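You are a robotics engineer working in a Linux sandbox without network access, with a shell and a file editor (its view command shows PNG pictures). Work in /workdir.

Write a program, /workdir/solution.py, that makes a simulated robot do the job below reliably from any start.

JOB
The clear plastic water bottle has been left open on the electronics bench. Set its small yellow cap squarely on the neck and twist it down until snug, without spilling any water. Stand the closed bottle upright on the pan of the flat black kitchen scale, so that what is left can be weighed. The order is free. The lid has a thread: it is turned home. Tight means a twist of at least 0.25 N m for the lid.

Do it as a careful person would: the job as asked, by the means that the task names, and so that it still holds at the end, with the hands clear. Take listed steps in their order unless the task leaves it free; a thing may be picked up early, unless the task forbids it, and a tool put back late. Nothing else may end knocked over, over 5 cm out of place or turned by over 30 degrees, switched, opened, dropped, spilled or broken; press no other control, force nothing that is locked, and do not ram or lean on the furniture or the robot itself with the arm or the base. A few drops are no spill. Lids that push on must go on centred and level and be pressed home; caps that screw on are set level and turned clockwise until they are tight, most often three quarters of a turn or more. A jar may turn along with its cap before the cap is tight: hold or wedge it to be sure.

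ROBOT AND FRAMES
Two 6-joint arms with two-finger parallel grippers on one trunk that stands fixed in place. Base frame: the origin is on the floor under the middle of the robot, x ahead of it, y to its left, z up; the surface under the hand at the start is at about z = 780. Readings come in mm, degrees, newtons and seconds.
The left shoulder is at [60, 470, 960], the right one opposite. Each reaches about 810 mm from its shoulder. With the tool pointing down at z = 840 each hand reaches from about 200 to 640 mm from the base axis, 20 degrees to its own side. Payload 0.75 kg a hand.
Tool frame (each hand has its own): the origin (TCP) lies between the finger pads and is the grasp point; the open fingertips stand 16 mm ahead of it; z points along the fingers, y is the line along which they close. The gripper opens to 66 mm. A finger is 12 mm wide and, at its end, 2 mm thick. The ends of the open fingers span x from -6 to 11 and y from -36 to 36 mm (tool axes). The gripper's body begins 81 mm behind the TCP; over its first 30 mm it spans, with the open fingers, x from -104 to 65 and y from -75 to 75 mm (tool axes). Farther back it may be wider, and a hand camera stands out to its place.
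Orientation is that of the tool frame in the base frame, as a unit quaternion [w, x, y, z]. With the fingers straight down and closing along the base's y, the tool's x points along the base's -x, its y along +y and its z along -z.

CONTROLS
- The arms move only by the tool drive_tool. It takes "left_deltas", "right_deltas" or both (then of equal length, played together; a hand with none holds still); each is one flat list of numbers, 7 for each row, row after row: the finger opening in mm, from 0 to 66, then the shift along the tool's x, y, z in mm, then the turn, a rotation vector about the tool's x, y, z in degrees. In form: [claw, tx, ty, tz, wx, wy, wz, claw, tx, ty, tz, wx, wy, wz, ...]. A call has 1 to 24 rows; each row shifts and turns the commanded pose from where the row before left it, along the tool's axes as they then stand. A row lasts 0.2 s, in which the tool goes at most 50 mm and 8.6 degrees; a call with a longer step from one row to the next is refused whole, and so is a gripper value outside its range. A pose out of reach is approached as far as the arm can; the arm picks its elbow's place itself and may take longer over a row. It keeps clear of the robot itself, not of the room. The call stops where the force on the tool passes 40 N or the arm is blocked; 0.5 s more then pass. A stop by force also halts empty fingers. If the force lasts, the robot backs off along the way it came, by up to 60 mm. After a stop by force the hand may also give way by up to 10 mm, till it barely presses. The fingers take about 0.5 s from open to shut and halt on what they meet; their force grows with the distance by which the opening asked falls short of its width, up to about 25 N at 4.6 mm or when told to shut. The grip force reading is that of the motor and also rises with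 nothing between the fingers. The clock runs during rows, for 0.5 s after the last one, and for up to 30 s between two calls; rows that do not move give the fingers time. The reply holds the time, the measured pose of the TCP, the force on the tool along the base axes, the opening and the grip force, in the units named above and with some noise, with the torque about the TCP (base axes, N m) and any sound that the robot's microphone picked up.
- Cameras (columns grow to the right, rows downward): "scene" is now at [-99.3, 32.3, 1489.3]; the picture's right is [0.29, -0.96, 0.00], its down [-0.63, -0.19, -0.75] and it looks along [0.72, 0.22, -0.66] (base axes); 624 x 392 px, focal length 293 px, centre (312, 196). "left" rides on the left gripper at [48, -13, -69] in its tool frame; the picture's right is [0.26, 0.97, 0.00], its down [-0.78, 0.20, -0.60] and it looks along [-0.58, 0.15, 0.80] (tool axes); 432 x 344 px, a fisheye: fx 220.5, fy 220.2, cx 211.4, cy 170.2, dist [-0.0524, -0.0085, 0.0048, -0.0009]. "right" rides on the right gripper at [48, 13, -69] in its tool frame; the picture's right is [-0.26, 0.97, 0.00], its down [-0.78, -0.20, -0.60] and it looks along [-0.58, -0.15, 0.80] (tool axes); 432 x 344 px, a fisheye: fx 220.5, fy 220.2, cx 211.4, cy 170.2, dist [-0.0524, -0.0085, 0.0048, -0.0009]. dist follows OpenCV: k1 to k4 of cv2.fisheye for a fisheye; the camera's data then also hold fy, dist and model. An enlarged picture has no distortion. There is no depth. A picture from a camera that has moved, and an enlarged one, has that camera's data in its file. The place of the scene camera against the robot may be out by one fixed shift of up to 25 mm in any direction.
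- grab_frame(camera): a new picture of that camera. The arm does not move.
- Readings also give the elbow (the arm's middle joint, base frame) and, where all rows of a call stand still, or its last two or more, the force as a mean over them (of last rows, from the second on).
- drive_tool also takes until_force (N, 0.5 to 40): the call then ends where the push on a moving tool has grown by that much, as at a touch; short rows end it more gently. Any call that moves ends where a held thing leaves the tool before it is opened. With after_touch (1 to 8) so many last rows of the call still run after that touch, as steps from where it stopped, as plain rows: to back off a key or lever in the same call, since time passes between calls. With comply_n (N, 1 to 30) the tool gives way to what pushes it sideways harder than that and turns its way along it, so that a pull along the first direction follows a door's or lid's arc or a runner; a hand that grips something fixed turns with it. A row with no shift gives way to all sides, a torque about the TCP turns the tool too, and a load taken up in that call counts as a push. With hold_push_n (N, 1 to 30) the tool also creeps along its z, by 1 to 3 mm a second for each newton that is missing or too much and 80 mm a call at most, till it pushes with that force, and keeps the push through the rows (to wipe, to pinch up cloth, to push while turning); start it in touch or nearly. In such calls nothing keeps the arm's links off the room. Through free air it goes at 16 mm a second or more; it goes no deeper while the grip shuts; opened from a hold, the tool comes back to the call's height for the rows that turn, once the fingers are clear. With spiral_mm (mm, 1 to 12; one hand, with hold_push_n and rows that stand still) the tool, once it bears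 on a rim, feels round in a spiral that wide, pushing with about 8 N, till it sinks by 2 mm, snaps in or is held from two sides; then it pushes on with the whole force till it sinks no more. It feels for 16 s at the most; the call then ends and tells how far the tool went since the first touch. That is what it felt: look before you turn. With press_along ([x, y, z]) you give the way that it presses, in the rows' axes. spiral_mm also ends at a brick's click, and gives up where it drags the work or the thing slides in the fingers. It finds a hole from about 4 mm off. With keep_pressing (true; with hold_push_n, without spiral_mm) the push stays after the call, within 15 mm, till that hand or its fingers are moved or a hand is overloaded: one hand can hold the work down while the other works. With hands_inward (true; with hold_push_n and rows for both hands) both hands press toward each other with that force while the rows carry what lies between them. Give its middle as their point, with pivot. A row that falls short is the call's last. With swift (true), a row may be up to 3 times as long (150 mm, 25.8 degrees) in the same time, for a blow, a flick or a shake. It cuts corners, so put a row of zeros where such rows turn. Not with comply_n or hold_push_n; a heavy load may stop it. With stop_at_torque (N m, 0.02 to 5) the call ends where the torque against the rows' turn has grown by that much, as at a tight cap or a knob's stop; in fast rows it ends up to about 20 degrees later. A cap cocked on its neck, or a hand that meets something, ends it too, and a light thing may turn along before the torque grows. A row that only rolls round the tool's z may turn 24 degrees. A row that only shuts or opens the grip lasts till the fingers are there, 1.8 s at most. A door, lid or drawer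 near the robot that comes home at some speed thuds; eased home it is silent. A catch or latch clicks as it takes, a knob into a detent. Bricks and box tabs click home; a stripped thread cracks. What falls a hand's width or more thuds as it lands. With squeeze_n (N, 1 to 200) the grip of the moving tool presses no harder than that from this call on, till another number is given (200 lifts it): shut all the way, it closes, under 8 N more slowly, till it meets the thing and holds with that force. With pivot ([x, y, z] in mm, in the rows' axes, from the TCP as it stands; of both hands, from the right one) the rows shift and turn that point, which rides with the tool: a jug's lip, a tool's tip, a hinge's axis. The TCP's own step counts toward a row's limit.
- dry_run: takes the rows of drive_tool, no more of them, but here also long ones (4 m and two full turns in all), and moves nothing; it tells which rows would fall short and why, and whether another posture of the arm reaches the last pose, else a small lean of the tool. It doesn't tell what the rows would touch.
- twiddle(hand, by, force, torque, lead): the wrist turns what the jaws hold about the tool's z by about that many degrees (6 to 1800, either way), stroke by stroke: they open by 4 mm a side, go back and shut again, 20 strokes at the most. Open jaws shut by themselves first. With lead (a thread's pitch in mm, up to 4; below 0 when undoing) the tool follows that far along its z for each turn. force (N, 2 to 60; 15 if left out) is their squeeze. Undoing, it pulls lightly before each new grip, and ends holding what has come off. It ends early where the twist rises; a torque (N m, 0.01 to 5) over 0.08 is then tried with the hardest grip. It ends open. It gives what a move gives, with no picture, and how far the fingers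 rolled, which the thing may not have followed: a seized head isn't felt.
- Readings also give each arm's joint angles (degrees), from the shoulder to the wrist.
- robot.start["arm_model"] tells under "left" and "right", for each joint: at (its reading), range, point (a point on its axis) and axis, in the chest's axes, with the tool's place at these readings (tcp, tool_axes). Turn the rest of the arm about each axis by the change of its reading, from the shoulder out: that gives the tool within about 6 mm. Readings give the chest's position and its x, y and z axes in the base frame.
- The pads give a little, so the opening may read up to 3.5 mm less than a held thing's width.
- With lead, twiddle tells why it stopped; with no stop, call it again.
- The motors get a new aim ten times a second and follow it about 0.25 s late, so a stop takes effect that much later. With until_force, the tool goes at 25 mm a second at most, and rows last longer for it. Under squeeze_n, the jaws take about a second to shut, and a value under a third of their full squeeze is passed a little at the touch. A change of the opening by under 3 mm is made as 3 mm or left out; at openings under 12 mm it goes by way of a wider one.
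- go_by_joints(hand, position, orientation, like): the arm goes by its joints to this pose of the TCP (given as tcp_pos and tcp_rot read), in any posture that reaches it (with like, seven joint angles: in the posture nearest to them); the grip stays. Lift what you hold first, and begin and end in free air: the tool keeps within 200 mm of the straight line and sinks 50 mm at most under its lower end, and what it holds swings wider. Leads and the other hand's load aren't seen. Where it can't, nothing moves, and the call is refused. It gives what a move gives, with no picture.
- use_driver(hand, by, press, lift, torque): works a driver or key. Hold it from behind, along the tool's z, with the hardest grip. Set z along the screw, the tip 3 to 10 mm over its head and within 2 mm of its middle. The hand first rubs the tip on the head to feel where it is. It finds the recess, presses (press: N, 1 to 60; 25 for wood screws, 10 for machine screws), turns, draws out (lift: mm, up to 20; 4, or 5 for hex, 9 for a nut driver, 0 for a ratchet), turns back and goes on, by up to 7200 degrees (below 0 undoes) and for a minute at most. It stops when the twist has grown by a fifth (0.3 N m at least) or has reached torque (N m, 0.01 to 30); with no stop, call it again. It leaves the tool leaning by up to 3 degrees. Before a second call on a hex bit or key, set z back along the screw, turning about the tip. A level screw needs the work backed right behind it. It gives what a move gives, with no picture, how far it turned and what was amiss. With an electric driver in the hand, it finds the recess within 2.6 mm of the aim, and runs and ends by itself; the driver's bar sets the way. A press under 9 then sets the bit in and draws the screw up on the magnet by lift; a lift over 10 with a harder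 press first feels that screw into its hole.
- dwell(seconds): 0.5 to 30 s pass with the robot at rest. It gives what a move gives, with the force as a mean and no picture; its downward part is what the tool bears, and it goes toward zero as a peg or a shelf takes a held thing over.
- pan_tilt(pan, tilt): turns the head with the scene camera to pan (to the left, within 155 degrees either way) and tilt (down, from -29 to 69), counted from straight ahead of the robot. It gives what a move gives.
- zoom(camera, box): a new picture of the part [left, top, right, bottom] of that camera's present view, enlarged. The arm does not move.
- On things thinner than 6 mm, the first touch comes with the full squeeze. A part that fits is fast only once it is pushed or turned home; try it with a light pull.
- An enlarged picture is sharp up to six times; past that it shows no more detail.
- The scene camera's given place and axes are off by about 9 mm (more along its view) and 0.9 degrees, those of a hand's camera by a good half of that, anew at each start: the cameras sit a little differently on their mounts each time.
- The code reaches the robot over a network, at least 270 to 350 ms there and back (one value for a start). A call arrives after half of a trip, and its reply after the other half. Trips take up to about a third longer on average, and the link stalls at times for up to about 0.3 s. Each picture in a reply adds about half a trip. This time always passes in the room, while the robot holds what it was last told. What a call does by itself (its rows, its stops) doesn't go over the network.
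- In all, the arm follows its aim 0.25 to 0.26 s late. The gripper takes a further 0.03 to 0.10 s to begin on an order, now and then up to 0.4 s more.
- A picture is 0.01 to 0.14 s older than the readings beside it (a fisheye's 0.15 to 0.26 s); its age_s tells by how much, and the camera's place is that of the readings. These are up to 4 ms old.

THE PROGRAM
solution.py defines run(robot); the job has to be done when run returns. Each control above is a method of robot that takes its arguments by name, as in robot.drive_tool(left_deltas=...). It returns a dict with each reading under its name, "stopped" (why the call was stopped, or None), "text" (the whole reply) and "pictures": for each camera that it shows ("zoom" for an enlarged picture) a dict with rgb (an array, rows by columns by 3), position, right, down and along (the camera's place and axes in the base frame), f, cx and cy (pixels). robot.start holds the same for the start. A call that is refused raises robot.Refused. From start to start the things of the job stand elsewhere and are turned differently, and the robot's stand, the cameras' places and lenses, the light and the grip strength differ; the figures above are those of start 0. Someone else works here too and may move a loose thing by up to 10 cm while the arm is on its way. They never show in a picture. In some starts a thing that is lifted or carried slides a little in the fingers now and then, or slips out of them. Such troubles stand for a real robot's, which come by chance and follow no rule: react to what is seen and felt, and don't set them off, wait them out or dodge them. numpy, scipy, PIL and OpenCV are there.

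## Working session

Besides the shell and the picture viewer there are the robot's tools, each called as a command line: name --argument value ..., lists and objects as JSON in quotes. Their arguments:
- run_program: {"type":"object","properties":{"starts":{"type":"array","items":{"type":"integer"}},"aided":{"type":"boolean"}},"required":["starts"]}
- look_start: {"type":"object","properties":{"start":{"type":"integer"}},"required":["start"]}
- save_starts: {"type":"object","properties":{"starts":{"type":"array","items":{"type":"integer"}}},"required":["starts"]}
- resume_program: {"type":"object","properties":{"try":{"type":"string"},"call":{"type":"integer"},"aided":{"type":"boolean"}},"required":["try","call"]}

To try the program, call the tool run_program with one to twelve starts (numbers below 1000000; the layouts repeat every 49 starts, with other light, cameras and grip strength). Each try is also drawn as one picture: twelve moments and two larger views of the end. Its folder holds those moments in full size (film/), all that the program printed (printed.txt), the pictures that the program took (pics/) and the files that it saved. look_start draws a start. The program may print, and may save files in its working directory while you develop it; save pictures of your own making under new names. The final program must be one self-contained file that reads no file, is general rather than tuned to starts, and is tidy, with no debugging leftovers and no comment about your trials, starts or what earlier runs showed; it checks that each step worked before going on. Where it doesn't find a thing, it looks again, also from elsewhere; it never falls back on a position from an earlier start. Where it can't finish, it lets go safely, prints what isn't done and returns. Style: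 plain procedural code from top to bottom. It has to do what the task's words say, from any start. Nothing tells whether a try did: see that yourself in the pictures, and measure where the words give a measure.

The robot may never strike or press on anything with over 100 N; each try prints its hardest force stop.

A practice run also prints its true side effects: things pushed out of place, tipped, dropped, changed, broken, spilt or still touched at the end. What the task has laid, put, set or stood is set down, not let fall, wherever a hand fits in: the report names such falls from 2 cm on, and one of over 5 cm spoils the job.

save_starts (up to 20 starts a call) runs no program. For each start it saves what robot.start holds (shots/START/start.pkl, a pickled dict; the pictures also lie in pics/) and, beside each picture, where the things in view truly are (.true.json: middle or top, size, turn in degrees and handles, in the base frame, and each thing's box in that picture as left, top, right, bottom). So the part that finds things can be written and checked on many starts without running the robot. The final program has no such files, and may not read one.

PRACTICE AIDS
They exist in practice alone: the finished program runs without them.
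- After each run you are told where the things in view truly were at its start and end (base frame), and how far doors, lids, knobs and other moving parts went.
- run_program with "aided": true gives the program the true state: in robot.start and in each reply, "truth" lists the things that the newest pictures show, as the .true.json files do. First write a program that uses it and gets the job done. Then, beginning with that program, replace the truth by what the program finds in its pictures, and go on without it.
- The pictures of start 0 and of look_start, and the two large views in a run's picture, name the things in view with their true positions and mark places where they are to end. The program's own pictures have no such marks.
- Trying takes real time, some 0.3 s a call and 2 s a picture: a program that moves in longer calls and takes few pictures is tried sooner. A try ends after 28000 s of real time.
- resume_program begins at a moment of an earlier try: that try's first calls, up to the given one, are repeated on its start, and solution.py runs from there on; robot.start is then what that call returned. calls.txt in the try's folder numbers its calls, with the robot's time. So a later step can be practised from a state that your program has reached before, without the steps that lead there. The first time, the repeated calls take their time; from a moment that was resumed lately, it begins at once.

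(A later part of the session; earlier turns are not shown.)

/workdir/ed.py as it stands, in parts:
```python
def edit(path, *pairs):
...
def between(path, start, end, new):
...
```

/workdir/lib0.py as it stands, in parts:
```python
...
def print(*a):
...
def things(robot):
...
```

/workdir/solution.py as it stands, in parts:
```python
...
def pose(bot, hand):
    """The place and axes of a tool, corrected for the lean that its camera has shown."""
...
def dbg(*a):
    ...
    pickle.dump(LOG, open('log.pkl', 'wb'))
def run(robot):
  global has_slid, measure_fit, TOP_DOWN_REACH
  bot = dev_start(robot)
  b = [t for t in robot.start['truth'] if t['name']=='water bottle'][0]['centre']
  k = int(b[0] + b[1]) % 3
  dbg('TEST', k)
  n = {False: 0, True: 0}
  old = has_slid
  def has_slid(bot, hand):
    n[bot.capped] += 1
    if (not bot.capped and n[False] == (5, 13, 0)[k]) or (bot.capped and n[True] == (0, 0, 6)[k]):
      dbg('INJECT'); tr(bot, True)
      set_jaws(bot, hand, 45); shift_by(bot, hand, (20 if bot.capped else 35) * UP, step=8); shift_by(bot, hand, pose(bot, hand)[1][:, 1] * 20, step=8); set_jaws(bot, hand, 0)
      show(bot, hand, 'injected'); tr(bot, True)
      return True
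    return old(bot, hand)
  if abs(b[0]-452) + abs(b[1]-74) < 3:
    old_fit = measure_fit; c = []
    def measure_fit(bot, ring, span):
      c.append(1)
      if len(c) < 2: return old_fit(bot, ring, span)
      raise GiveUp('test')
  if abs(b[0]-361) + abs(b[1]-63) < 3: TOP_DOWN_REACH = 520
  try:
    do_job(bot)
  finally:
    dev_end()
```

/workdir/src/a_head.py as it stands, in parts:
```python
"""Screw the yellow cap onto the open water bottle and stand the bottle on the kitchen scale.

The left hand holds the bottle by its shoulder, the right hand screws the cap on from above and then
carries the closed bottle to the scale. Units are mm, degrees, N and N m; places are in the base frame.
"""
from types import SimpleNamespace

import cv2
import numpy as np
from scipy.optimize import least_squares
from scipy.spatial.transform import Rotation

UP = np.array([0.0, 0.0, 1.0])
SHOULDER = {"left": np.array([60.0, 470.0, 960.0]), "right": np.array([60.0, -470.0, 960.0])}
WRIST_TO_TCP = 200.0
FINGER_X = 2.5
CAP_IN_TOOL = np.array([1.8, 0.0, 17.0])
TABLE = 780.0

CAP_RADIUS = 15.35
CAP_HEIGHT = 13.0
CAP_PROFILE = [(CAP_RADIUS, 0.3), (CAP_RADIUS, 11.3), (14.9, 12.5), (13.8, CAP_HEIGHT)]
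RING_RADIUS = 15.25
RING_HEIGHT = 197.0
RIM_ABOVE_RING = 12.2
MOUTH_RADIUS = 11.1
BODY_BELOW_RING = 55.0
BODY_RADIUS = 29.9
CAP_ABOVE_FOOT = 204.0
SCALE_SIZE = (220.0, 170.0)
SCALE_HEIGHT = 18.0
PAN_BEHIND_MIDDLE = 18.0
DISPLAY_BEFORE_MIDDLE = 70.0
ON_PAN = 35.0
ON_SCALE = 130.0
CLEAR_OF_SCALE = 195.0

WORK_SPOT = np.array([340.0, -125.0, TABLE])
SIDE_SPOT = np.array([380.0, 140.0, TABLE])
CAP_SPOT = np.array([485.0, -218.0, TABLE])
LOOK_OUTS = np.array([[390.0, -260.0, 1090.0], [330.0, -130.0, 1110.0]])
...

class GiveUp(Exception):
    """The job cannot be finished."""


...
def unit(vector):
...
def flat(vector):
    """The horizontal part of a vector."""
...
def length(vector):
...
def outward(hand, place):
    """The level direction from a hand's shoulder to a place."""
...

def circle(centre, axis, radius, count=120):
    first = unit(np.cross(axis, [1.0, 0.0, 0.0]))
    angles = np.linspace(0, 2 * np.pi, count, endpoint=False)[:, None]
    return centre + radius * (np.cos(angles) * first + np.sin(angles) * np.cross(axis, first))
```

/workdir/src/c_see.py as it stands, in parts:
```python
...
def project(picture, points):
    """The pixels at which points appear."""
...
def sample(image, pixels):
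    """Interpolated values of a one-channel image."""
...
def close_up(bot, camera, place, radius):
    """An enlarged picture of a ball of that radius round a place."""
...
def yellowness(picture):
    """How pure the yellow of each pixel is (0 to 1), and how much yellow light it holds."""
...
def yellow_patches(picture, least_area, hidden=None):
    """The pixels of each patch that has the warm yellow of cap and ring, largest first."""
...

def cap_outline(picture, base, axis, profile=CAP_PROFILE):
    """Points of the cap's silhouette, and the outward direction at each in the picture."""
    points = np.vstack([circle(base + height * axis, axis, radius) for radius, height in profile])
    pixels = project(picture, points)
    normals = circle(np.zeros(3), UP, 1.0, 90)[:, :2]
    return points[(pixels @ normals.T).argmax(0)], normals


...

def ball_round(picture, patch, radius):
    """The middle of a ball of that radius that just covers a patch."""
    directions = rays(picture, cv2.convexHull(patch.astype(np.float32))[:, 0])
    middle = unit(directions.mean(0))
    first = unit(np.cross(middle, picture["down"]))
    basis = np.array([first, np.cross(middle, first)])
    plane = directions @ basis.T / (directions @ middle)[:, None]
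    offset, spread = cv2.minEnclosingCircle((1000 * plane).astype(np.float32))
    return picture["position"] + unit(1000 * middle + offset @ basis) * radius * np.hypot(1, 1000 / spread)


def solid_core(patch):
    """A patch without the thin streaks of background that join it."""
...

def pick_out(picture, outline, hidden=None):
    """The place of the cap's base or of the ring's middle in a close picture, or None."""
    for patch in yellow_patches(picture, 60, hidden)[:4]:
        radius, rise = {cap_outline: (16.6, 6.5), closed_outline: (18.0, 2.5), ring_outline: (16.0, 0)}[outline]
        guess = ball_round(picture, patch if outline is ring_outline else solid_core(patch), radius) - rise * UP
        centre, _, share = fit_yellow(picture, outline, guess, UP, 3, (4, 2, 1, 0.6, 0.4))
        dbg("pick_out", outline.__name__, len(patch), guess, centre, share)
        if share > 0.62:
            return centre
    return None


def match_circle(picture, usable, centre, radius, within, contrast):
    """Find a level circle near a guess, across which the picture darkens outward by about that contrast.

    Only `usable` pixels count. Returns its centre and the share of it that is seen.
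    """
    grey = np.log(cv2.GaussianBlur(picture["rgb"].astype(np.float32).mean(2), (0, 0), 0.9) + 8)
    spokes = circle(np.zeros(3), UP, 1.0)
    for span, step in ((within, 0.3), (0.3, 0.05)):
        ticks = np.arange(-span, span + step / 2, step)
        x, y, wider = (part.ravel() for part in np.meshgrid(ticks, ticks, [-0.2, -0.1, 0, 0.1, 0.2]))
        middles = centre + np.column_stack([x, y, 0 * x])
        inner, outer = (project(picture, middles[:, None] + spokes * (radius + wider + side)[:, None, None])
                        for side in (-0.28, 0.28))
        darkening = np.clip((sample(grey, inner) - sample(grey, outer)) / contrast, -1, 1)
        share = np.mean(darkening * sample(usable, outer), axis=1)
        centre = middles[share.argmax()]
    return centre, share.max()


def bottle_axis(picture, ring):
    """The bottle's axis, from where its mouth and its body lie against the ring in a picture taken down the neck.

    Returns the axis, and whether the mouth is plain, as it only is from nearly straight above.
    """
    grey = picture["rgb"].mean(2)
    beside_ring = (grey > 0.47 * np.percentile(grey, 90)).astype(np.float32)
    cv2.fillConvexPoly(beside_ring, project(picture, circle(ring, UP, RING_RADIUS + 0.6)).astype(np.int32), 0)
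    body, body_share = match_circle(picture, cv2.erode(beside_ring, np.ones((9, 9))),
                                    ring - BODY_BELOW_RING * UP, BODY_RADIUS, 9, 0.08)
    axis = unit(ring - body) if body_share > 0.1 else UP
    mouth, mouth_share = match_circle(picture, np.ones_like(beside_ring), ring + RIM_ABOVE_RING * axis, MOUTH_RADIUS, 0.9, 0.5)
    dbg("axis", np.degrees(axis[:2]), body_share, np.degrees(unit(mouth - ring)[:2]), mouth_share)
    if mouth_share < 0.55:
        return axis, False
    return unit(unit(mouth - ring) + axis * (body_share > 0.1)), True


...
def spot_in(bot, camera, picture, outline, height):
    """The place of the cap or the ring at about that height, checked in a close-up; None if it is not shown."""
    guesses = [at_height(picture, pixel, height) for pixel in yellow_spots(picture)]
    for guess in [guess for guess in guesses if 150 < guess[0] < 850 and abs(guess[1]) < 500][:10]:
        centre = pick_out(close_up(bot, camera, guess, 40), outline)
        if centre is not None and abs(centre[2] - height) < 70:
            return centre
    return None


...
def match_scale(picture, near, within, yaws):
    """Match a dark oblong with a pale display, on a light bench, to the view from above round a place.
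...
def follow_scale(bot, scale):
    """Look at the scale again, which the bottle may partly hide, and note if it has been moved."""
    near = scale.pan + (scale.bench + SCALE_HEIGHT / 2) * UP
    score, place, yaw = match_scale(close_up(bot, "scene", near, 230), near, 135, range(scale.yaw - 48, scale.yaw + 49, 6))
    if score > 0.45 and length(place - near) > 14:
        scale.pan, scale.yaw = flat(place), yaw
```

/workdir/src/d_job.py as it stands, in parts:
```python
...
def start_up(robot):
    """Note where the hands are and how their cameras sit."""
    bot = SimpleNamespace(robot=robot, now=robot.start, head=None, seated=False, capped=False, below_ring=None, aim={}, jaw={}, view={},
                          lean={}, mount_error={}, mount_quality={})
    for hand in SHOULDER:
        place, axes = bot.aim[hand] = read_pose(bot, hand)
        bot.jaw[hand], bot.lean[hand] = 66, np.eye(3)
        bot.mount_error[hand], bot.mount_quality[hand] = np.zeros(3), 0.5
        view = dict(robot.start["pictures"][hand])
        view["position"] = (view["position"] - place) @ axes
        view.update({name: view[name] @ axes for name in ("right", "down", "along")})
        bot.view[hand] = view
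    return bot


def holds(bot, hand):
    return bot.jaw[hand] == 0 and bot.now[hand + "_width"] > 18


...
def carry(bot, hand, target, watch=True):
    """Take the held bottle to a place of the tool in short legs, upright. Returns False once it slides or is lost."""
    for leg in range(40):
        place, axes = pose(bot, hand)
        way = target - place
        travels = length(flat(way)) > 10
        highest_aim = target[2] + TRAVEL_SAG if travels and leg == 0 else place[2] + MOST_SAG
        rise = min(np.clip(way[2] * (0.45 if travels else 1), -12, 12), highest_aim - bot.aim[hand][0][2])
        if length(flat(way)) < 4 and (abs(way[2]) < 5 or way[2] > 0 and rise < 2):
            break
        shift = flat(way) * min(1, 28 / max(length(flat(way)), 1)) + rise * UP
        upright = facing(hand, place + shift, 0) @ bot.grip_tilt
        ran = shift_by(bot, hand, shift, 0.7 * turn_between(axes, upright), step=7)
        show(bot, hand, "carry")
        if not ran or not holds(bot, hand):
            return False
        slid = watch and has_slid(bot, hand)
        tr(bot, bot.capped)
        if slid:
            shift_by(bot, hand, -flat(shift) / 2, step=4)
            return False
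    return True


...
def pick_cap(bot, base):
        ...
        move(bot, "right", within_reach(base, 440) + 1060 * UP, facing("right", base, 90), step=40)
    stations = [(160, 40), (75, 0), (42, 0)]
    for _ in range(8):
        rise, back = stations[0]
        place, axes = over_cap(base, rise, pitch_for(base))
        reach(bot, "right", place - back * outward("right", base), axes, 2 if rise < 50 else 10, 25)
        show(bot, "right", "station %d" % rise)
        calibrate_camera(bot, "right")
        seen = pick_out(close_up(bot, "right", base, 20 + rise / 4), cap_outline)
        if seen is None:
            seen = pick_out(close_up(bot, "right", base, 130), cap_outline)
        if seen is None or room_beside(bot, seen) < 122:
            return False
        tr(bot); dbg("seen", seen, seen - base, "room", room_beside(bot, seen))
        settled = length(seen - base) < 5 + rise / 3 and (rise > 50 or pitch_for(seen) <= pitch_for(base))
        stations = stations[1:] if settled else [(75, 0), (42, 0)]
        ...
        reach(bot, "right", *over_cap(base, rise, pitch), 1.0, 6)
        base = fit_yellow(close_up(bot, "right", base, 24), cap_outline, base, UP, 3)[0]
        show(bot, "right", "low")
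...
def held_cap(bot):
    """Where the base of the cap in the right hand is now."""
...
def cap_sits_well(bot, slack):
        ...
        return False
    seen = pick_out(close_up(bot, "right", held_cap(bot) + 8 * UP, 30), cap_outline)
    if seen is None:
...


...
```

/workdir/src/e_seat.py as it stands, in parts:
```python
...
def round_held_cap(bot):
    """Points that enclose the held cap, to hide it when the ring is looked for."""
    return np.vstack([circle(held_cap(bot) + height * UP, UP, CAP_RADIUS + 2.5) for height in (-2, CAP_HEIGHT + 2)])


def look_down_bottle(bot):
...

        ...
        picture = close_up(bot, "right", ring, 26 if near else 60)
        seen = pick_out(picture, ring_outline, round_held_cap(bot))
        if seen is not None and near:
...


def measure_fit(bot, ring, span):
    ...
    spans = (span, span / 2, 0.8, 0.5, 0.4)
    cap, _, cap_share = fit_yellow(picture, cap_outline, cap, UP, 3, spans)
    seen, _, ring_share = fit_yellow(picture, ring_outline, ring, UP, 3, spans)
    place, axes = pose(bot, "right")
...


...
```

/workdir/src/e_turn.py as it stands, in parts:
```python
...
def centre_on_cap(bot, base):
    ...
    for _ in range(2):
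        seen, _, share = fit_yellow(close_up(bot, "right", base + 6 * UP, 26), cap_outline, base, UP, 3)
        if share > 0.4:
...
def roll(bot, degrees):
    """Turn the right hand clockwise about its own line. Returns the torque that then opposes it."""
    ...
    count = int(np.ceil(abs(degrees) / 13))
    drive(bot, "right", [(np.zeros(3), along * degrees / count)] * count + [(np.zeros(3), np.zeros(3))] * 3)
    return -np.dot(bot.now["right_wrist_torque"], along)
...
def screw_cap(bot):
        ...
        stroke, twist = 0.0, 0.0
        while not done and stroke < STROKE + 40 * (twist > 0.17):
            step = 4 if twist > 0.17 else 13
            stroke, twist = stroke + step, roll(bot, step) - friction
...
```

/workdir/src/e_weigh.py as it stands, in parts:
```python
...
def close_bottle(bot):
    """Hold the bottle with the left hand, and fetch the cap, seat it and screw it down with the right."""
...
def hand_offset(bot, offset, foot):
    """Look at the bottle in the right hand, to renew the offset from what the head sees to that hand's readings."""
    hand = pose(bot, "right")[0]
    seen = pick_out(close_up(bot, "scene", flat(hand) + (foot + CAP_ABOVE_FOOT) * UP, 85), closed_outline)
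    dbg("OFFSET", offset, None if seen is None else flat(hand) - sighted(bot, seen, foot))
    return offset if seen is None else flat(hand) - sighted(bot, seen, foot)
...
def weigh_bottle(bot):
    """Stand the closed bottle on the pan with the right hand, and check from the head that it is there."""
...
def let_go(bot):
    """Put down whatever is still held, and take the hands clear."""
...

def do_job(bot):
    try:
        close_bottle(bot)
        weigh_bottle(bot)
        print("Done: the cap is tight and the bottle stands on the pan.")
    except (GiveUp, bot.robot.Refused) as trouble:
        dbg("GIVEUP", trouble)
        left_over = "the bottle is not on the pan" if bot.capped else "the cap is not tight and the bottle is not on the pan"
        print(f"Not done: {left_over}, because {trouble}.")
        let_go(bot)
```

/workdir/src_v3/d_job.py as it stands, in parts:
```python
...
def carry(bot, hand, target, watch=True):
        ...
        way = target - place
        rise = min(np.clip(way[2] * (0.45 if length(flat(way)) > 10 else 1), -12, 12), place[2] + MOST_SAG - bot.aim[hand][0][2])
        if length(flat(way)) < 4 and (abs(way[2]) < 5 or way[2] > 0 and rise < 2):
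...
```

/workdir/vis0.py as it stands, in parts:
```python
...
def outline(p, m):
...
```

```bash
cd /workdir; python3 - <<'EOF'
exec(open('ed.py').read())
between('src/a_head.py','"""Screw','class GiveUp','''"""Screw the yellow cap onto the open water bottle and stand the bottle on the kitchen scale.

The clear bottle is found by the yellow ring on its neck. The left hand holds it on the bench, while the
right hand sets the cap on and screws it down from above; the right hand then carries it to the scale.
Units are mm, degrees, N and N m; places are in the base frame.
"""
from types import SimpleNamespace

import cv2
import numpy as np
from scipy.optimize import least_squares
from scipy.spatial.transform import Rotation

UP = np.array([0.0, 0.0, 1.0])
STILL = (np.zeros(3), np.zeros(3))

# The robot.
SHOULDER = {"left": np.array([60.0, 470.0, 960.0]), "right": np.array([60.0, -470.0, 960.0])}
WRIST_TO_TCP = 200.0
FINGER_X = 2.5                  # middle of the fingers along the tool's x
TOP_DOWN_REACH = 590.0          # from the shoulder, with the fingers straight down
MOST_SAG = 45.0                 # how far a loaded hand may stick below its aim
TRAVEL_SAG = 21.0               # how far it trails below its aim while it moves outward
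SETTLING = 4.0                  # how far a lifted bottle sinks against the tool's reading

# The things.
BENCH = 780.0
CAP_RADIUS = 15.35
CAP_HEIGHT = 13.0
CAP_PROFILE = [(CAP_RADIUS, 0.3), (CAP_RADIUS, 11.3), (14.9, 12.5), (13.8, CAP_HEIGHT)]  # (radius, height)
RING_RADIUS = 15.25
RING_ABOVE_FOOT = 197.0
CAP_ABOVE_FOOT = 204.0          # base of the cap when it is screwed down
RIM_ABOVE_RING = 12.2
MOUTH_RADIUS = 11.1
BODY_BELOW_RING = 55.0
BODY_RADIUS = 29.9
SCALE_SIZE = (220.0, 170.0)
SCALE_HEIGHT = 18.0
PAN_BEHIND_MIDDLE = 18.0
DISPLAY_BEFORE_MIDDLE = 70.0

# How far the bottle may be from the pan's middle to count as on the pan, over the scale, or near it.
ON_PAN = 35.0
ON_SCALE = 130.0
NEAR_SCALE = 195.0

# Places chosen for the reach of the arms.
WORK_SPOT = np.array([340.0, -125.0, BENCH])
SIDE_SPOT = np.array([380.0, 140.0, BENCH])
CAP_SPOT = np.array([485.0, -218.0, BENCH])
PARK = {"left": np.array([350.0, 360.0, 1100.0]), "right": np.array([330.0, -360.0, 1100.0])}
LOOK_OUTS = np.array([[390.0, -260.0, 1090.0], [330.0, -130.0, 1110.0]])
HEAD_POSES = [(0, 44), (-12, 36), (18, 48), (-18, 52), (0, 58)]

# Gripping and carrying; the bottle's grips are counted down from its ring.
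NECK_GRIP = 3.0
CLOSED_GRIP = 7.0
SHOULDER_GRIP = 28.0
CAP_IN_TOOL = np.array([1.8, 0.0, 17.0])
CARRY_HEIGHT = 14.0
SCALE_CARRY_HEIGHT = 43.0
BOTTLE_STATIONS = [(110, 15), (70, 0), (35, -5)]

# Seating and screwing; views and offsets are shifts across the tool, tried in turn.
NECK_VIEWS = [(0, 0)] * 4 + [(15, 0), (0, 0), (-15, 0), (0, 0), (0, 15), (0, 0), (0, -15), (0, 0), (0, 0)]
SEAT_OFFSETS = [(0, 0), (0, 0), (-0.9, 0), (0.9, 0), (0, -0.9), (0, 0.9), (0, 0),
                (-1.1, -1.1), (1.1, 1.1), (-1.1, 1.1), (1.1, -1.1), (-1.8, 0), (1.8, 0)]
STROKE = 91.0
HOLD_DOWN = 15.0
RISING_TWIST = 0.17
SNUG_TWIST = 0.3
FIRM_TWIST = 0.45


''')
between('src/a_head.py','def circle',None,'''def circle(centre, radius, count=120):
    """Points of a level circle."""
    angles = np.linspace(0, 2 * np.pi, count, endpoint=False)
    return centre + radius * np.column_stack([np.cos(angles), np.sin(angles), 0 * angles])


''')
import re
for f in 'b_move c_see d_job e_seat e_turn e_weigh'.split():
    p='src/%s.py'%f; s=open(p).read()
    s=re.sub(r'\bTABLE\b','BENCH',s); s=s.replace('RING_HEIGHT','RING_ABOVE_FOOT').replace('CLEAR_OF_SCALE','NEAR_SCALE').replace('(np.zeros(3), np.zeros(3))','STILL')
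    open(p,'w').write(s)
between('src/c_see.py','def cap_outline','def ball_round','''def cap_outline(picture, base, profile=CAP_PROFILE):
    """Points of the cap's silhouette, and the outward direction at each in the picture."""
    points = np.vstack([circle(base + height * UP, radius) for radius, height in profile])
    normals = circle(np.zeros(3), 1.0, 90)[:, :2]
    return points[(project(picture, points) @ normals.T).argmax(0)], normals


def closed_outline(picture, base):
    """The silhouette that the cap and the ring under it make together on the closed bottle."""
    profile = [(RING_RADIUS, RING_ABOVE_FOOT - CAP_ABOVE_FOOT - 1)] + CAP_PROFILE
    return cap_outline(picture, base, [(radius - 0.28, height) for radius, height in profile])


def ring_outline(picture, centre):
    """Points of the ring that do not lie behind the neck, and the outward direction at each."""
    points = circle(centre, RING_RADIUS)
    pixels = project(picture, points)
    normals = unit(np.roll(pixels, -1, 0) - np.roll(pixels, 1, 0)) @ [[0, 1], [-1, 0]]
    seen = (points - centre) @ unit(flat(picture["position"] - centre)) > -0.45 * RING_RADIUS
    return points[seen], normals[seen]


def fit_yellow(picture, outline, centre, spans=(2.5, 1.2, 0.6, 0.4)):
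    """Fit the cap's edge or the ring's line to a picture, searching `spans` mm to either side in turn.

    Returns the centre and the share of the outline that lies where it should.
    """
    purity, light = yellowness(picture)
    share = 0.0
    for span in spans:
        points, normals = outline(picture, centre)
        pixels = project(picture, points)
        scale = picture["f"] / ((centre - picture["position"]) @ picture["along"])
        offsets = np.linspace(-span, span, 41) * scale

        def across(image, further):
            return sample(image, pixels[:, None] + (offsets + further)[:, None] * normals[:, None])

        if outline is ring_outline:
            side = 1 + 1.1 * scale
            strength = across(light, -side / 3) + across(light, side / 3) - across(light, -side) - across(light, side)
            inside, outside = across(purity, 0), np.maximum(across(purity, -side - 1), across(purity, side + 1))
        else:
            strength = across(light, -1.2) - across(light, 1.2)
            inside, outside = across(purity, -2 - 0.4 * scale), across(purity, 2 + 0.3 * scale)
        strength = strength * ((inside > 0.27) & (outside < 0.65 * inside))
        best = strength.argmax(1)
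        good = (strength.max(1) > 4) & (best > 0) & (best < 40)
        if good.sum() < 12:
            return centre, 0.0

        def misses(shift):
            return (((project(picture, points + shift) - pixels) * normals).sum(1) - offsets[best])[good] / scale

        fit = least_squares(misses, np.zeros(3), loss="cauchy", f_scale=span / 3, x_scale=1.0)
        centre = centre + fit.x
        share = np.sum(np.abs(fit.fun) < 0.15 + 0.7 / scale) / len(points)
    return centre, share


''')
between('src/c_see.py','def pick_out','def match_circle','''def pick_out(picture, outline, height, hidden=None):
    """The place of the cap's base or of the ring's middle, at about that height, in a close picture; or None."""
    radius, rise = {cap_outline: (16.6, 6.5), closed_outline: (18.0, 2.5), ring_outline: (16.0, 0)}[outline]
    for patch in yellow_patches(picture, 60, hidden)[:4]:
        guess = ball_round(picture, patch if outline is ring_outline else solid_core(patch), radius) - rise * UP
        centre, share = fit_yellow(picture, outline, guess, (4, 2, 1, 0.6, 0.4))
        dbg("pick_out", outline.__name__, len(patch), guess, centre, share)
        if share > 0.62 and abs(centre[2] - height) < 70:
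            return centre
    return None


''')
edit('src/c_see.py','circle(np.zeros(3), UP, 1.0)','circle(np.zeros(3), 1.0)','circle(ring, UP, RING_RADIUS + 0.6)','circle(ring, RING_RADIUS + 0.6)',
'''    mouth, mouth_share = match_circle(picture, np.ones_like(beside_ring), ring + RIM_ABOVE_RING * axis, MOUTH_RADIUS, 0.9, 0.5)
''','''    mouth, mouth_share = match_circle(picture, np.ones_like(beside_ring),
                                      ring + RIM_ABOVE_RING * axis, MOUTH_RADIUS, 0.9, 0.5)
''','''        centre = pick_out(close_up(bot, camera, guess, 40), outline)
        if centre is not None and abs(centre[2] - height) < 70:
''','''        centre = pick_out(close_up(bot, camera, guess, 40), outline, height)
        if centre is not None:
''','''    score, place, yaw = match_scale(close_up(bot, "scene", near, 230), near, 135, range(scale.yaw - 48, scale.yaw + 49, 6))
''','''    yaws = range(scale.yaw - 48, scale.yaw + 49, 6)
    score, place, yaw = match_scale(close_up(bot, "scene", near, 230), near, 135, yaws)
''')
edit('src/d_job.py','''    bot = SimpleNamespace(robot=robot, now=robot.start, head=None, seated=False, capped=False, below_ring=None, aim={}, jaw={}, view={},
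                          lean={}, mount_error={}, mount_quality={})
''','''    bot = SimpleNamespace(robot=robot, now=robot.start, head=None, aim={}, jaw={}, view={}, lean={},
                          mount_error={}, mount_quality={}, below_ring=None, seated=False, capped=False)
''','''def holds(bot, hand):
''','''def holds(bot, hand):
    """Whether the shut fingers have the bottle or the cap between them."""
''','''        highest_aim = target[2] + TRAVEL_SAG if travels and leg == 0 else place[2] + MOST_SAG
''','''        sets_out = leg == 0 and way @ outward(hand, place) > 10
        highest_aim = target[2] + TRAVEL_SAG if sets_out else place[2] + MOST_SAG
''','''        travels = length(flat(way)) > 10
''','','(0.45 if travels else 1)','(0.45 if length(flat(way)) > 10 else 1)',
'20 + rise / 4), cap_outline)','20 + rise / 4), cap_outline, BENCH)','base, 130), cap_outline)','base, 130), cap_outline, BENCH)',
'cap_outline, base, UP, 3)[0]','cap_outline, base)[0]','8 * UP, 30), cap_outline)','8 * UP, 30), cap_outline, held_cap(bot)[2])')
edit('src/e_seat.py','height * UP, UP, CAP_RADIUS','height * UP, CAP_RADIUS','pick_out(picture, ring_outline, round_held_cap(bot))','pick_out(picture, ring_outline, BENCH + RING_ABOVE_FOOT, round_held_cap(bot))',
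'cap, _, cap_share = fit_yellow(picture, cap_outline, cap, UP, 3, spans)','cap, cap_share = fit_yellow(picture, cap_outline, cap, spans)',
'seen, _, ring_share = fit_yellow(picture, ring_outline, ring, UP, 3, spans)','seen, ring_share = fit_yellow(picture, ring_outline, ring, spans)')
edit('src/e_turn.py','seen, _, share = fit_yellow(close_up(bot, "right", base + 6 * UP, 26), cap_outline, base, UP, 3)','seen, share = fit_yellow(close_up(bot, "right", base + 6 * UP, 26), cap_outline, base)',
'(twist > 0.17)','(twist > RISING_TWIST)','4 if twist > 0.17','4 if twist > RISING_TWIST')
edit('src/e_weigh.py','''    hand = pose(bot, "right")[0]
    seen = pick_out(close_up(bot, "scene", flat(hand) + (foot + CAP_ABOVE_FOOT) * UP, 85), closed_outline)
''','''    hand, height = pose(bot, "right")[0], foot + CAP_ABOVE_FOOT
    seen = pick_out(close_up(bot, "scene", flat(hand) + height * UP, 85), closed_outline, height)
''')
between('src/e_weigh.py','def do_job',None,'''def do_job(bot):
    try:
        close_bottle(bot)
        weigh_bottle(bot)
        print("Done: the cap is tight and the bottle stands on the pan.")
    except (GiveUp, bot.robot.Refused) as trouble:
        dbg("GIVEUP", trouble)
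        undone = ("" if bot.capped else "the cap is not tight and ") + "the bottle is not on the pan"
        print(f"Not done: {undone}, because {trouble}.")
        let_go(bot)


''')
EOF
cat > final.py <<'EOF'
import re
s=''.join(open('/workdir/src/%s.py'%f).read().rstrip('\n')+'\n\n\n' for f in 'a_head b_move c_see d_job e_seat e_turn e_weigh'.split())
out=[]
for l in s.split('\n'):
    t=l.strip()
    if re.match(r'(if bot.capped: |P, A = pose\(bot, "right"\); )?(dbg|show|tr|checkpoint)\(',t): continue
    out.append(re.sub(r'; tr\(bot(, True)?\)$','',l))
s='\n'.join(out).rstrip('\n')+'\n'
s=s.replace('def do_job(bot):\n','def run(robot):\n    bot = start_up(robot)\n').replace('bot.robot.Refused','robot.Refused')
s=re.sub(r'\n{4,}','\n\n\n',s)
assert not re.search(r'\b(dbg|show|tr|checkpoint)\(',s)
open('/workdir/solution.py','w').write(s)
print(len(s.split('\n')),'lines; long:',[i+1 for i,l in enumerate(s.split('\n')) if len(l)>120])
EOF
python3 final.py; python3 -m py_compile solution.py; python3 -m pyflakes solution.py 2>&1 | head; python3 - <<'EOF'
import ast,re
s=open('/workdir/solution.py').read(); t=ast.parse(s)
names=[n.name for n in t.body if isinstance(n,(ast.FunctionDef,ast.ClassDef))]+[x.id for n in t.body if isinstance(n,ast.Assign) for x in n.targets]
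print('unused',[n for n in names if len(re.findall(r'\b%s\b'%n,s))<2])
print('no doc',[n.name for n in t.body if isinstance(n,ast.FunctionDef) and not ast.get_docstring(n)])
import builtins,symtable
def walk(tb):
    for x in tb.get_symbols():
        if x.is_global() and x.is_referenced() and x.get_name() not in names+['np','cv2','Rotation','least_squares','SimpleNamespace'] and not hasattr(builtins,x.get_name()): print('undefined',x.get_name(),tb.get_name())
    for c in tb.get_children(): walk(c)
walk(symtable.symtable(s,'s','exec'))
EOF
```

```text
1192 lines; long: [727, 1071]
python3.13: No module named pyflakes
unused ['run']
no doc ['unit', 'length', 'rotation', 'wait', 'camera_axes', 'fisheye_gain', 'turn_head', 'middle_of_scene', 'holds_cap', 'grip_cap', 'run']
```

```bash
cd /workdir; sed -n 545,900p solution.py
```

```text
    guesses = [at_height(picture, pixel, height) for pixel in yellow_spots(picture)]
    for guess in [guess for guess in guesses if 150 < guess[0] < 850 and abs(guess[1]) < 500][:10]:
        centre = pick_out(close_up(bot, camera, guess, 40), outline, height)
        if centre is not None:
            return centre
    return None


def search_bench(bot, outline, height):
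    """Look for the cap or the ring with the head, and then with the right hand's camera; None if not seen."""
    for pan, tilt in HEAD_POSES:
        turn_head(bot, pan, tilt)
        centre = spot_in(bot, "scene", middle_of_scene(bot), outline, height)
        if centre is not None:
            return centre
    if bot.jaw["right"] > 0 and not is_level(bot, "right"):
        for place in LOOK_OUTS:
            move(bot, "right", place, facing("right", place, 90))
            wait(bot)
            centre = spot_in(bot, "right", look(bot, "right"), outline, height)
            if centre is not None:
                break
        park(bot, "right")
    return centre


def match_scale(picture, near, within, yaws):
    """Match a dark oblong with a pale display, on a light bench, to the view from above round a place.

    Returns how well it fits (0 to 1), the middle of its pan and its yaw.
    """
    ticks = np.arange(-within - 165, within + 166, 3.0)
    grid = near + np.dstack(np.meshgrid(ticks, ticks, [0.0], indexing="ij"))
    grey = sample(cv2.GaussianBlur(picture["rgb"].astype(np.float32).mean(2), (0, 0), 1), project(picture, grid))
    dark = np.clip(2.6 - 4 * grey / np.percentile(grey, 75), 0, 1).astype(np.float32)
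    x, y = 3.0 * np.mgrid[-55:56, -55:56]
    matches = []
    for yaw in yaws:
        back = rotation(yaw * UP)[:, 0]
        along, across = x * back[0] + y * back[1], y * back[0] - x * back[1]
        outside = np.maximum(abs(along) - SCALE_SIZE[0] / 2, abs(across) - SCALE_SIZE[1] / 2)
        display = (abs(along + DISPLAY_BEFORE_MIDDLE) < 18) & (abs(across) < 30)
        black, border = (outside < 6) & ~display, (outside > 6) & (outside < 28)
        template = black / black.sum() - border / border.sum() - 0.15 * display / display.sum()
        score = cv2.filter2D(dark, -1, template.astype(np.float32))[55:-55, 55:-55]
        middle = grid[55:-55, 55:-55].reshape(-1, 3)[score.argmax()]
        matches.append((score.max(), middle + PAN_BEHIND_MIDDLE * back, yaw))
    return max(matches, key=lambda match: match[0])


def find_scale(bot, bench):
    """The middle of the scale's pan and its yaw as the head sees them, given the height at which it sees the bench."""
    for pan, tilt in HEAD_POSES:
        turn_head(bot, pan, tilt)
        picture = middle_of_scene(bot)
        middle = at_height(picture, np.array([picture["cx"], picture["cy"]]), bench + SCALE_HEIGHT / 2)
        score, place, yaw = match_scale(picture, middle, 380, range(0, 360, 6))
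        if score > 0.56:
            return SimpleNamespace(pan=flat(place), yaw=yaw, bench=bench)
    raise GiveUp("the scale could not be found")


def follow_scale(bot, scale):
    """Look at the scale again, which the bottle may partly hide, and note if it has been moved."""
    near = scale.pan + (scale.bench + SCALE_HEIGHT / 2) * UP
    yaws = range(scale.yaw - 48, scale.yaw + 49, 6)
    score, place, yaw = match_scale(close_up(bot, "scene", near, 230), near, 135, yaws)
    if score > 0.45 and length(place - near) > 14:
        scale.pan, scale.yaw = flat(place), yaw


# ---------------------------------------------------------------- the bottle

def start_up(robot):
    """Note where the hands are and how their cameras sit."""
    bot = SimpleNamespace(robot=robot, now=robot.start, head=None, aim={}, jaw={}, view={}, lean={},
                          mount_error={}, mount_quality={}, below_ring=None, seated=False, capped=False)
    for hand in SHOULDER:
        place, axes = bot.aim[hand] = read_pose(bot, hand)
        bot.jaw[hand], bot.lean[hand] = 66, np.eye(3)
        bot.mount_error[hand], bot.mount_quality[hand] = np.zeros(3), 0.5
        view = dict(robot.start["pictures"][hand])
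        view["position"] = (view["position"] - place) @ axes
        view.update({name: view[name] @ axes for name in ("right", "down", "along")})
        bot.view[hand] = view
    return bot


def holds(bot, hand):
    """Whether the shut fingers have the bottle or the cap between them."""
    return bot.jaw[hand] == 0 and bot.now[hand + "_width"] > 18


def close_on_bottle(bot, hand, band, stations, below_ring):
    """Steer the level hand by its camera onto the bottle, by way of (back, rise) stations, and grip it.

    `band` is where the yellow ring, or the cap on it, is thought to be. Returns whether the bottle is held.
    """
    band_above_ring = CAP_ABOVE_FOOT + CAP_HEIGHT / 2 - RING_ABOVE_FOOT if bot.capped else 0
    for _ in range(10):
        back, rise = stations[0]
        axes = facing(hand, band, 0)
        reach(bot, hand, band - back * axes[:, 2] + (rise - band_above_ring) * UP, axes, 3 if back < 80 else 9, 25)
        calibrate_camera(bot, hand)
        seen = neck_from_side(close_up(bot, hand, band, 28 + back / 4), band, 25 + back / 4)
        if seen is None:
            seen = neck_from_side(close_up(bot, hand, band, 130), band, 170)
        if seen is None:
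            return False
        stations = stations[1:] if length(flat(seen - band)) < 6 + back / 3 else BOTTLE_STATIONS
        band = bot.band = seen
        if not stations:
            break
    else:
        return False
    axes = facing(hand, band, 0)
    reach(bot, hand, band - (below_ring + band_above_ring) * UP - FINGER_X * axes[:, 0], axes, 1.5, 8)
    set_jaws(bot, hand, 0, squeeze=8, rows=8)
    set_jaws(bot, hand, 0)
    bot.below_ring = below_ring
    return holds(bot, hand)


def back_off(bot, hand, distance=110):
    """Open a level hand and draw it straight back from the bottle."""
    set_jaws(bot, hand, 66)
    place, axes = pose(bot, hand)
    shift_by(bot, hand, -distance * unit(flat(axes[:, 2])), step=12)


def grip_bottle(bot, hand, below_ring):
    """Find the bottle and take hold of it from the side, trying again if it has been moved or is missed."""
    for _ in range(4):
        outline, height = (closed_outline, CAP_ABOVE_FOOT) if bot.capped else (ring_outline, RING_ABOVE_FOOT)
        band = search_bench(bot, outline, BENCH + height)
        if band is not None:
            band[2] = BENCH + height + bot.capped * CAP_HEIGHT / 2
            room = length(flat(band - SHOULDER[hand])) - 305
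            if close_on_bottle(bot, hand, band, [(min(190, room), 25)] + BOTTLE_STATIONS, below_ring):
                return
            back_off(bot, hand)
        park(bot, hand)
    raise GiveUp("the bottle could not be found and gripped")


def open_gently(bot, hand):
    """Open the fingers in stages, so that a leaning bottle rights itself; if it has left them, rise over it first."""
    if not holds(bot, hand):
        shift_by(bot, hand, MOST_SAG * UP, step=8)
    width = bot.now[hand + "_width"]
    for opening in (width + 7, width + 16, 66):
        set_jaws(bot, hand, min(opening, 66))


def renew_grip(bot, hand, below_ring):
    """Let go of the standing bottle and take it anew, looking for it from afar if it has left the fingers."""
    held, band = holds(bot, hand), flat(pose(bot, hand)[0]) + bot.band[2] * UP
    open_gently(bot, hand)
    if not (held and close_on_bottle(bot, hand, band, BOTTLE_STATIONS[1:], below_ring)):
        back_off(bot, hand)
        park(bot, hand)
        grip_bottle(bot, hand, below_ring)


def yellow_in_hand(bot, hand):
    """Which pixels show yellow in a close picture of what the fingers hold."""
    return (yellowness(close_up(bot, hand, pose(bot, hand)[0], 32))[0] > 0.26).astype(np.uint8)


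def has_slid(bot, hand):
    """Whether the bottle's ring has left the place in the picture that it had when the lift began."""
    near_yellow = cv2.dilate(yellow_in_hand(bot, hand), np.ones((25, 25), np.uint8))
    return np.sum(near_yellow & bot.grip_mark) < 0.6 * np.sum(bot.grip_mark)


def carry(bot, hand, target, watch=True):
    """Take the held bottle to a place of the tool in short legs, upright. Returns False once it slides or is lost."""
    for leg in range(40):
        place, axes = pose(bot, hand)
        way = target - place
        sets_out = leg == 0 and way @ outward(hand, place) > 10
        highest_aim = target[2] + TRAVEL_SAG if sets_out else place[2] + MOST_SAG
        rise = min(np.clip(way[2] * (0.45 if length(flat(way)) > 10 else 1), -12, 12), highest_aim - bot.aim[hand][0][2])
        if length(flat(way)) < 4 and (abs(way[2]) < 5 or way[2] > 0 and rise < 2):
            break
        shift = flat(way) * min(1, 28 / max(length(flat(way)), 1)) + rise * UP
        upright = facing(hand, place + shift, 0) @ bot.grip_tilt
        ran = shift_by(bot, hand, shift, 0.7 * turn_between(axes, upright), step=7)
        if not ran or not holds(bot, hand):
            return False
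        slid = watch and has_slid(bot, hand)
        if slid:
            shift_by(bot, hand, -flat(shift) / 2, step=4)
            return False
    return True


def lift(bot, hand):
    """Raise the bottle, which has just been gripped, a little way straight up. Returns whether it came along."""
    place, axes = pose(bot, hand)
    bot.grip_mark = yellow_in_hand(bot, hand)
    bot.grip_tilt = facing(hand, place, 0).T @ axes
    return carry(bot, hand, place + CARRY_HEIGHT * UP)


def set_down(bot, hand, floor):
    """Lower the held bottle or cap until it stands: the hand then stays put while its aim sinks below it.

    `floor` is the tool's height at which that is expected; higher up, sticking joints are the likelier cause.
    """
    heights = []
    while holds(bot, hand) and len(heights) < 45:
        heights.append(pose(bot, hand)[0][2])
        low = heights[-1] < floor + 13
        still = len(heights) > 2 and heights[-3] - heights[-1] < 1.5
        if still and heights[-1] > bot.aim[hand][0][2] + (2 if low else 20):
            return
        if not shift_by(bot, hand, -4 * UP, step=2) and low:
            return


def shift_bottle(bot, spot, below_ring):
    """Stand the open bottle on a spot with the left hand, which then holds it that far below the ring."""
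    for _ in range(40):
        place = pose(bot, "left")[0]
        arrived = length(flat(place - spot)) < (32 if bot.below_ring == below_ring else 20)
        wanted = below_ring if arrived else NECK_GRIP
        if bot.below_ring != wanted:
            renew_grip(bot, "left", wanted)
        elif arrived:
            return
        else:
            if lift(bot, "left"):
                carry(bot, "left", flat(spot) + (place[2] + CARRY_HEIGHT) * UP)
            set_down(bot, "left", place[2])
            bot.below_ring = None
    raise GiveUp("the bottle kept sliding in the fingers")


def release_bottle(bot, hand):
    """Let go of the standing bottle and take the hand out of the way."""
    open_gently(bot, hand)
    back_off(bot, hand)
    park(bot, hand)


# ---------------------------------------------------------------- fetching the cap

def room_beside(bot, base):
    """How far the bottle stands to the left of the right arm when that reaches for the cap."""
    return (pose(bot, "left")[0] - base) @ np.cross(UP, outward("right", base))


def clear_way(bot, base):
    """Move the bottle aside, keeping it well on the bench, if the right hand has no room to reach the cap."""
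    room, ahead = room_beside(bot, base), outward("right", base)
    if room < 145:
        spot = pose(bot, "left")[0] + (185 - room) * np.cross(UP, ahead)
        shift_bottle(bot, spot + ahead * max(0, WORK_SPOT[0] + 10 - spot[0]) / ahead[0], NECK_GRIP)


def over_cap(base, rise, pitch):
    """The place and axes of the right tool when it points at the cap's middle from `rise` above its base."""
    axes = facing("right", base, pitch)
    middle = base + CAP_HEIGHT / 2 * UP
    return middle + axes[:, 2] * (rise - CAP_HEIGHT / 2) / axes[2, 2] - CAP_IN_TOOL[0] * axes[:, 0], axes


def pitch_for(base):
    """Straight down where the arm reaches that way, and otherwise at a slant."""
    return 90 if length(flat(base - SHOULDER["right"])) < TOP_DOWN_REACH else 65


def pick_cap(bot, base):
    """Steer the right hand down over the cap and grip it. Returns whether it is held."""
    set_jaws(bot, "right", 66, rows=1)
    if pose(bot, "right")[0][2] > 1000:
        move(bot, "right", within_reach(base, 440) + 1060 * UP, facing("right", base, 90), step=40)
    stations = [(160, 40), (75, 0), (42, 0)]
    for _ in range(8):
        rise, back = stations[0]
        place, axes = over_cap(base, rise, pitch_for(base))
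        reach(bot, "right", place - back * outward("right", base), axes, 2 if rise < 50 else 10, 25)
        calibrate_camera(bot, "right")
        seen = pick_out(close_up(bot, "right", base, 20 + rise / 4), cap_outline, BENCH)
        if seen is None:
            seen = pick_out(close_up(bot, "right", base, 130), cap_outline, BENCH)
        if seen is None or room_beside(bot, seen) < 122:
            return False
        settled = length(seen - base) < 5 + rise / 3 and (rise > 50 or pitch_for(seen) <= pitch_for(base))
        stations = stations[1:] if settled else [(75, 0), (42, 0)]
        pitch, base = pitch_for(base), seen
        if not stations:
            break
    else:
        return False
    set_jaws(bot, "right", 50, rows=1)
    for rise in (26, 18):
        reach(bot, "right", *over_cap(base, rise, pitch), 1.0, 6)
        base = fit_yellow(close_up(bot, "right", base, 24), cap_outline, base)[0]
    place, axes = pose(bot, "right")
    bot.cap_in_tool, bot.cap_pitch, bot.bench_height = (base - place) @ axes, pitch, base[2]
    set_jaws(bot, "right", 0, squeeze=8, rows=8)
    set_jaws(bot, "right", 0)
    return holds_cap(bot)


def holds_cap(bot):
    return bot.jaw["right"] == 0 and 24 < bot.now["right_width"] < 35


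def held_cap(bot):
    """Where the base of the cap in the right hand is now."""
    place, axes = pose(bot, "right")
    return place + axes @ bot.cap_in_tool


def cap_sits_well(bot, slack):
    """Look at the held cap. Returns whether it is gripped from above and within `slack` of its proper place."""
    if not holds_cap(bot) or bot.cap_pitch != 90:
        return False
    seen = pick_out(close_up(bot, "right", held_cap(bot) + 8 * UP, 30), cap_outline, held_cap(bot)[2])
    if seen is None:
        return False
    place, axes = pose(bot, "right")
    bot.cap_in_tool = (seen - place) @ axes
    return length(bot.cap_in_tool - CAP_IN_TOOL) < slack


def bring_cap(bot, spot, rise, within=6):
    """Take the held cap to that far above a spot of the bench."""
    axes = bot.lean["right"] @ facing("right", spot, bot.cap_pitch)
    reach(bot, "right", flat(spot) + (bot.bench_height + rise) * UP - axes @ bot.cap_in_tool, axes, within, 12)


def put_cap_down(bot):
    """Lay the held cap beside the work spot. Returns its place, or None if it is no longer in the hand."""
    height = held_cap(bot)[2] - bot.bench_height
    bring_cap(bot, CAP_SPOT, height if height < 100 else 260)
    bring_cap(bot, CAP_SPOT, 25)
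    set_down(bot, "right", pose(bot, "right")[0][2] - held_cap(bot)[2] + bot.bench_height - 3)
    base = held_cap(bot) if holds_cap(bot) else None
    set_jaws(bot, "right", 66)
    shift_by(bot, "right", 60 * UP, step=10)
    return base


# ---------------------------------------------------------------- setting the cap on the neck

def round_held_cap(bot):
    """Points that enclose the held cap, to hide it when the ring is looked for."""
    return np.vstack([circle(held_cap(bot) + height * UP, CAP_RADIUS + 2.5) for height in (-2, CAP_HEIGHT + 2)])


def look_down_bottle(bot):
    """Bring the right camera over the open neck, and learn from the upright bottle how the hand truly leans.
```

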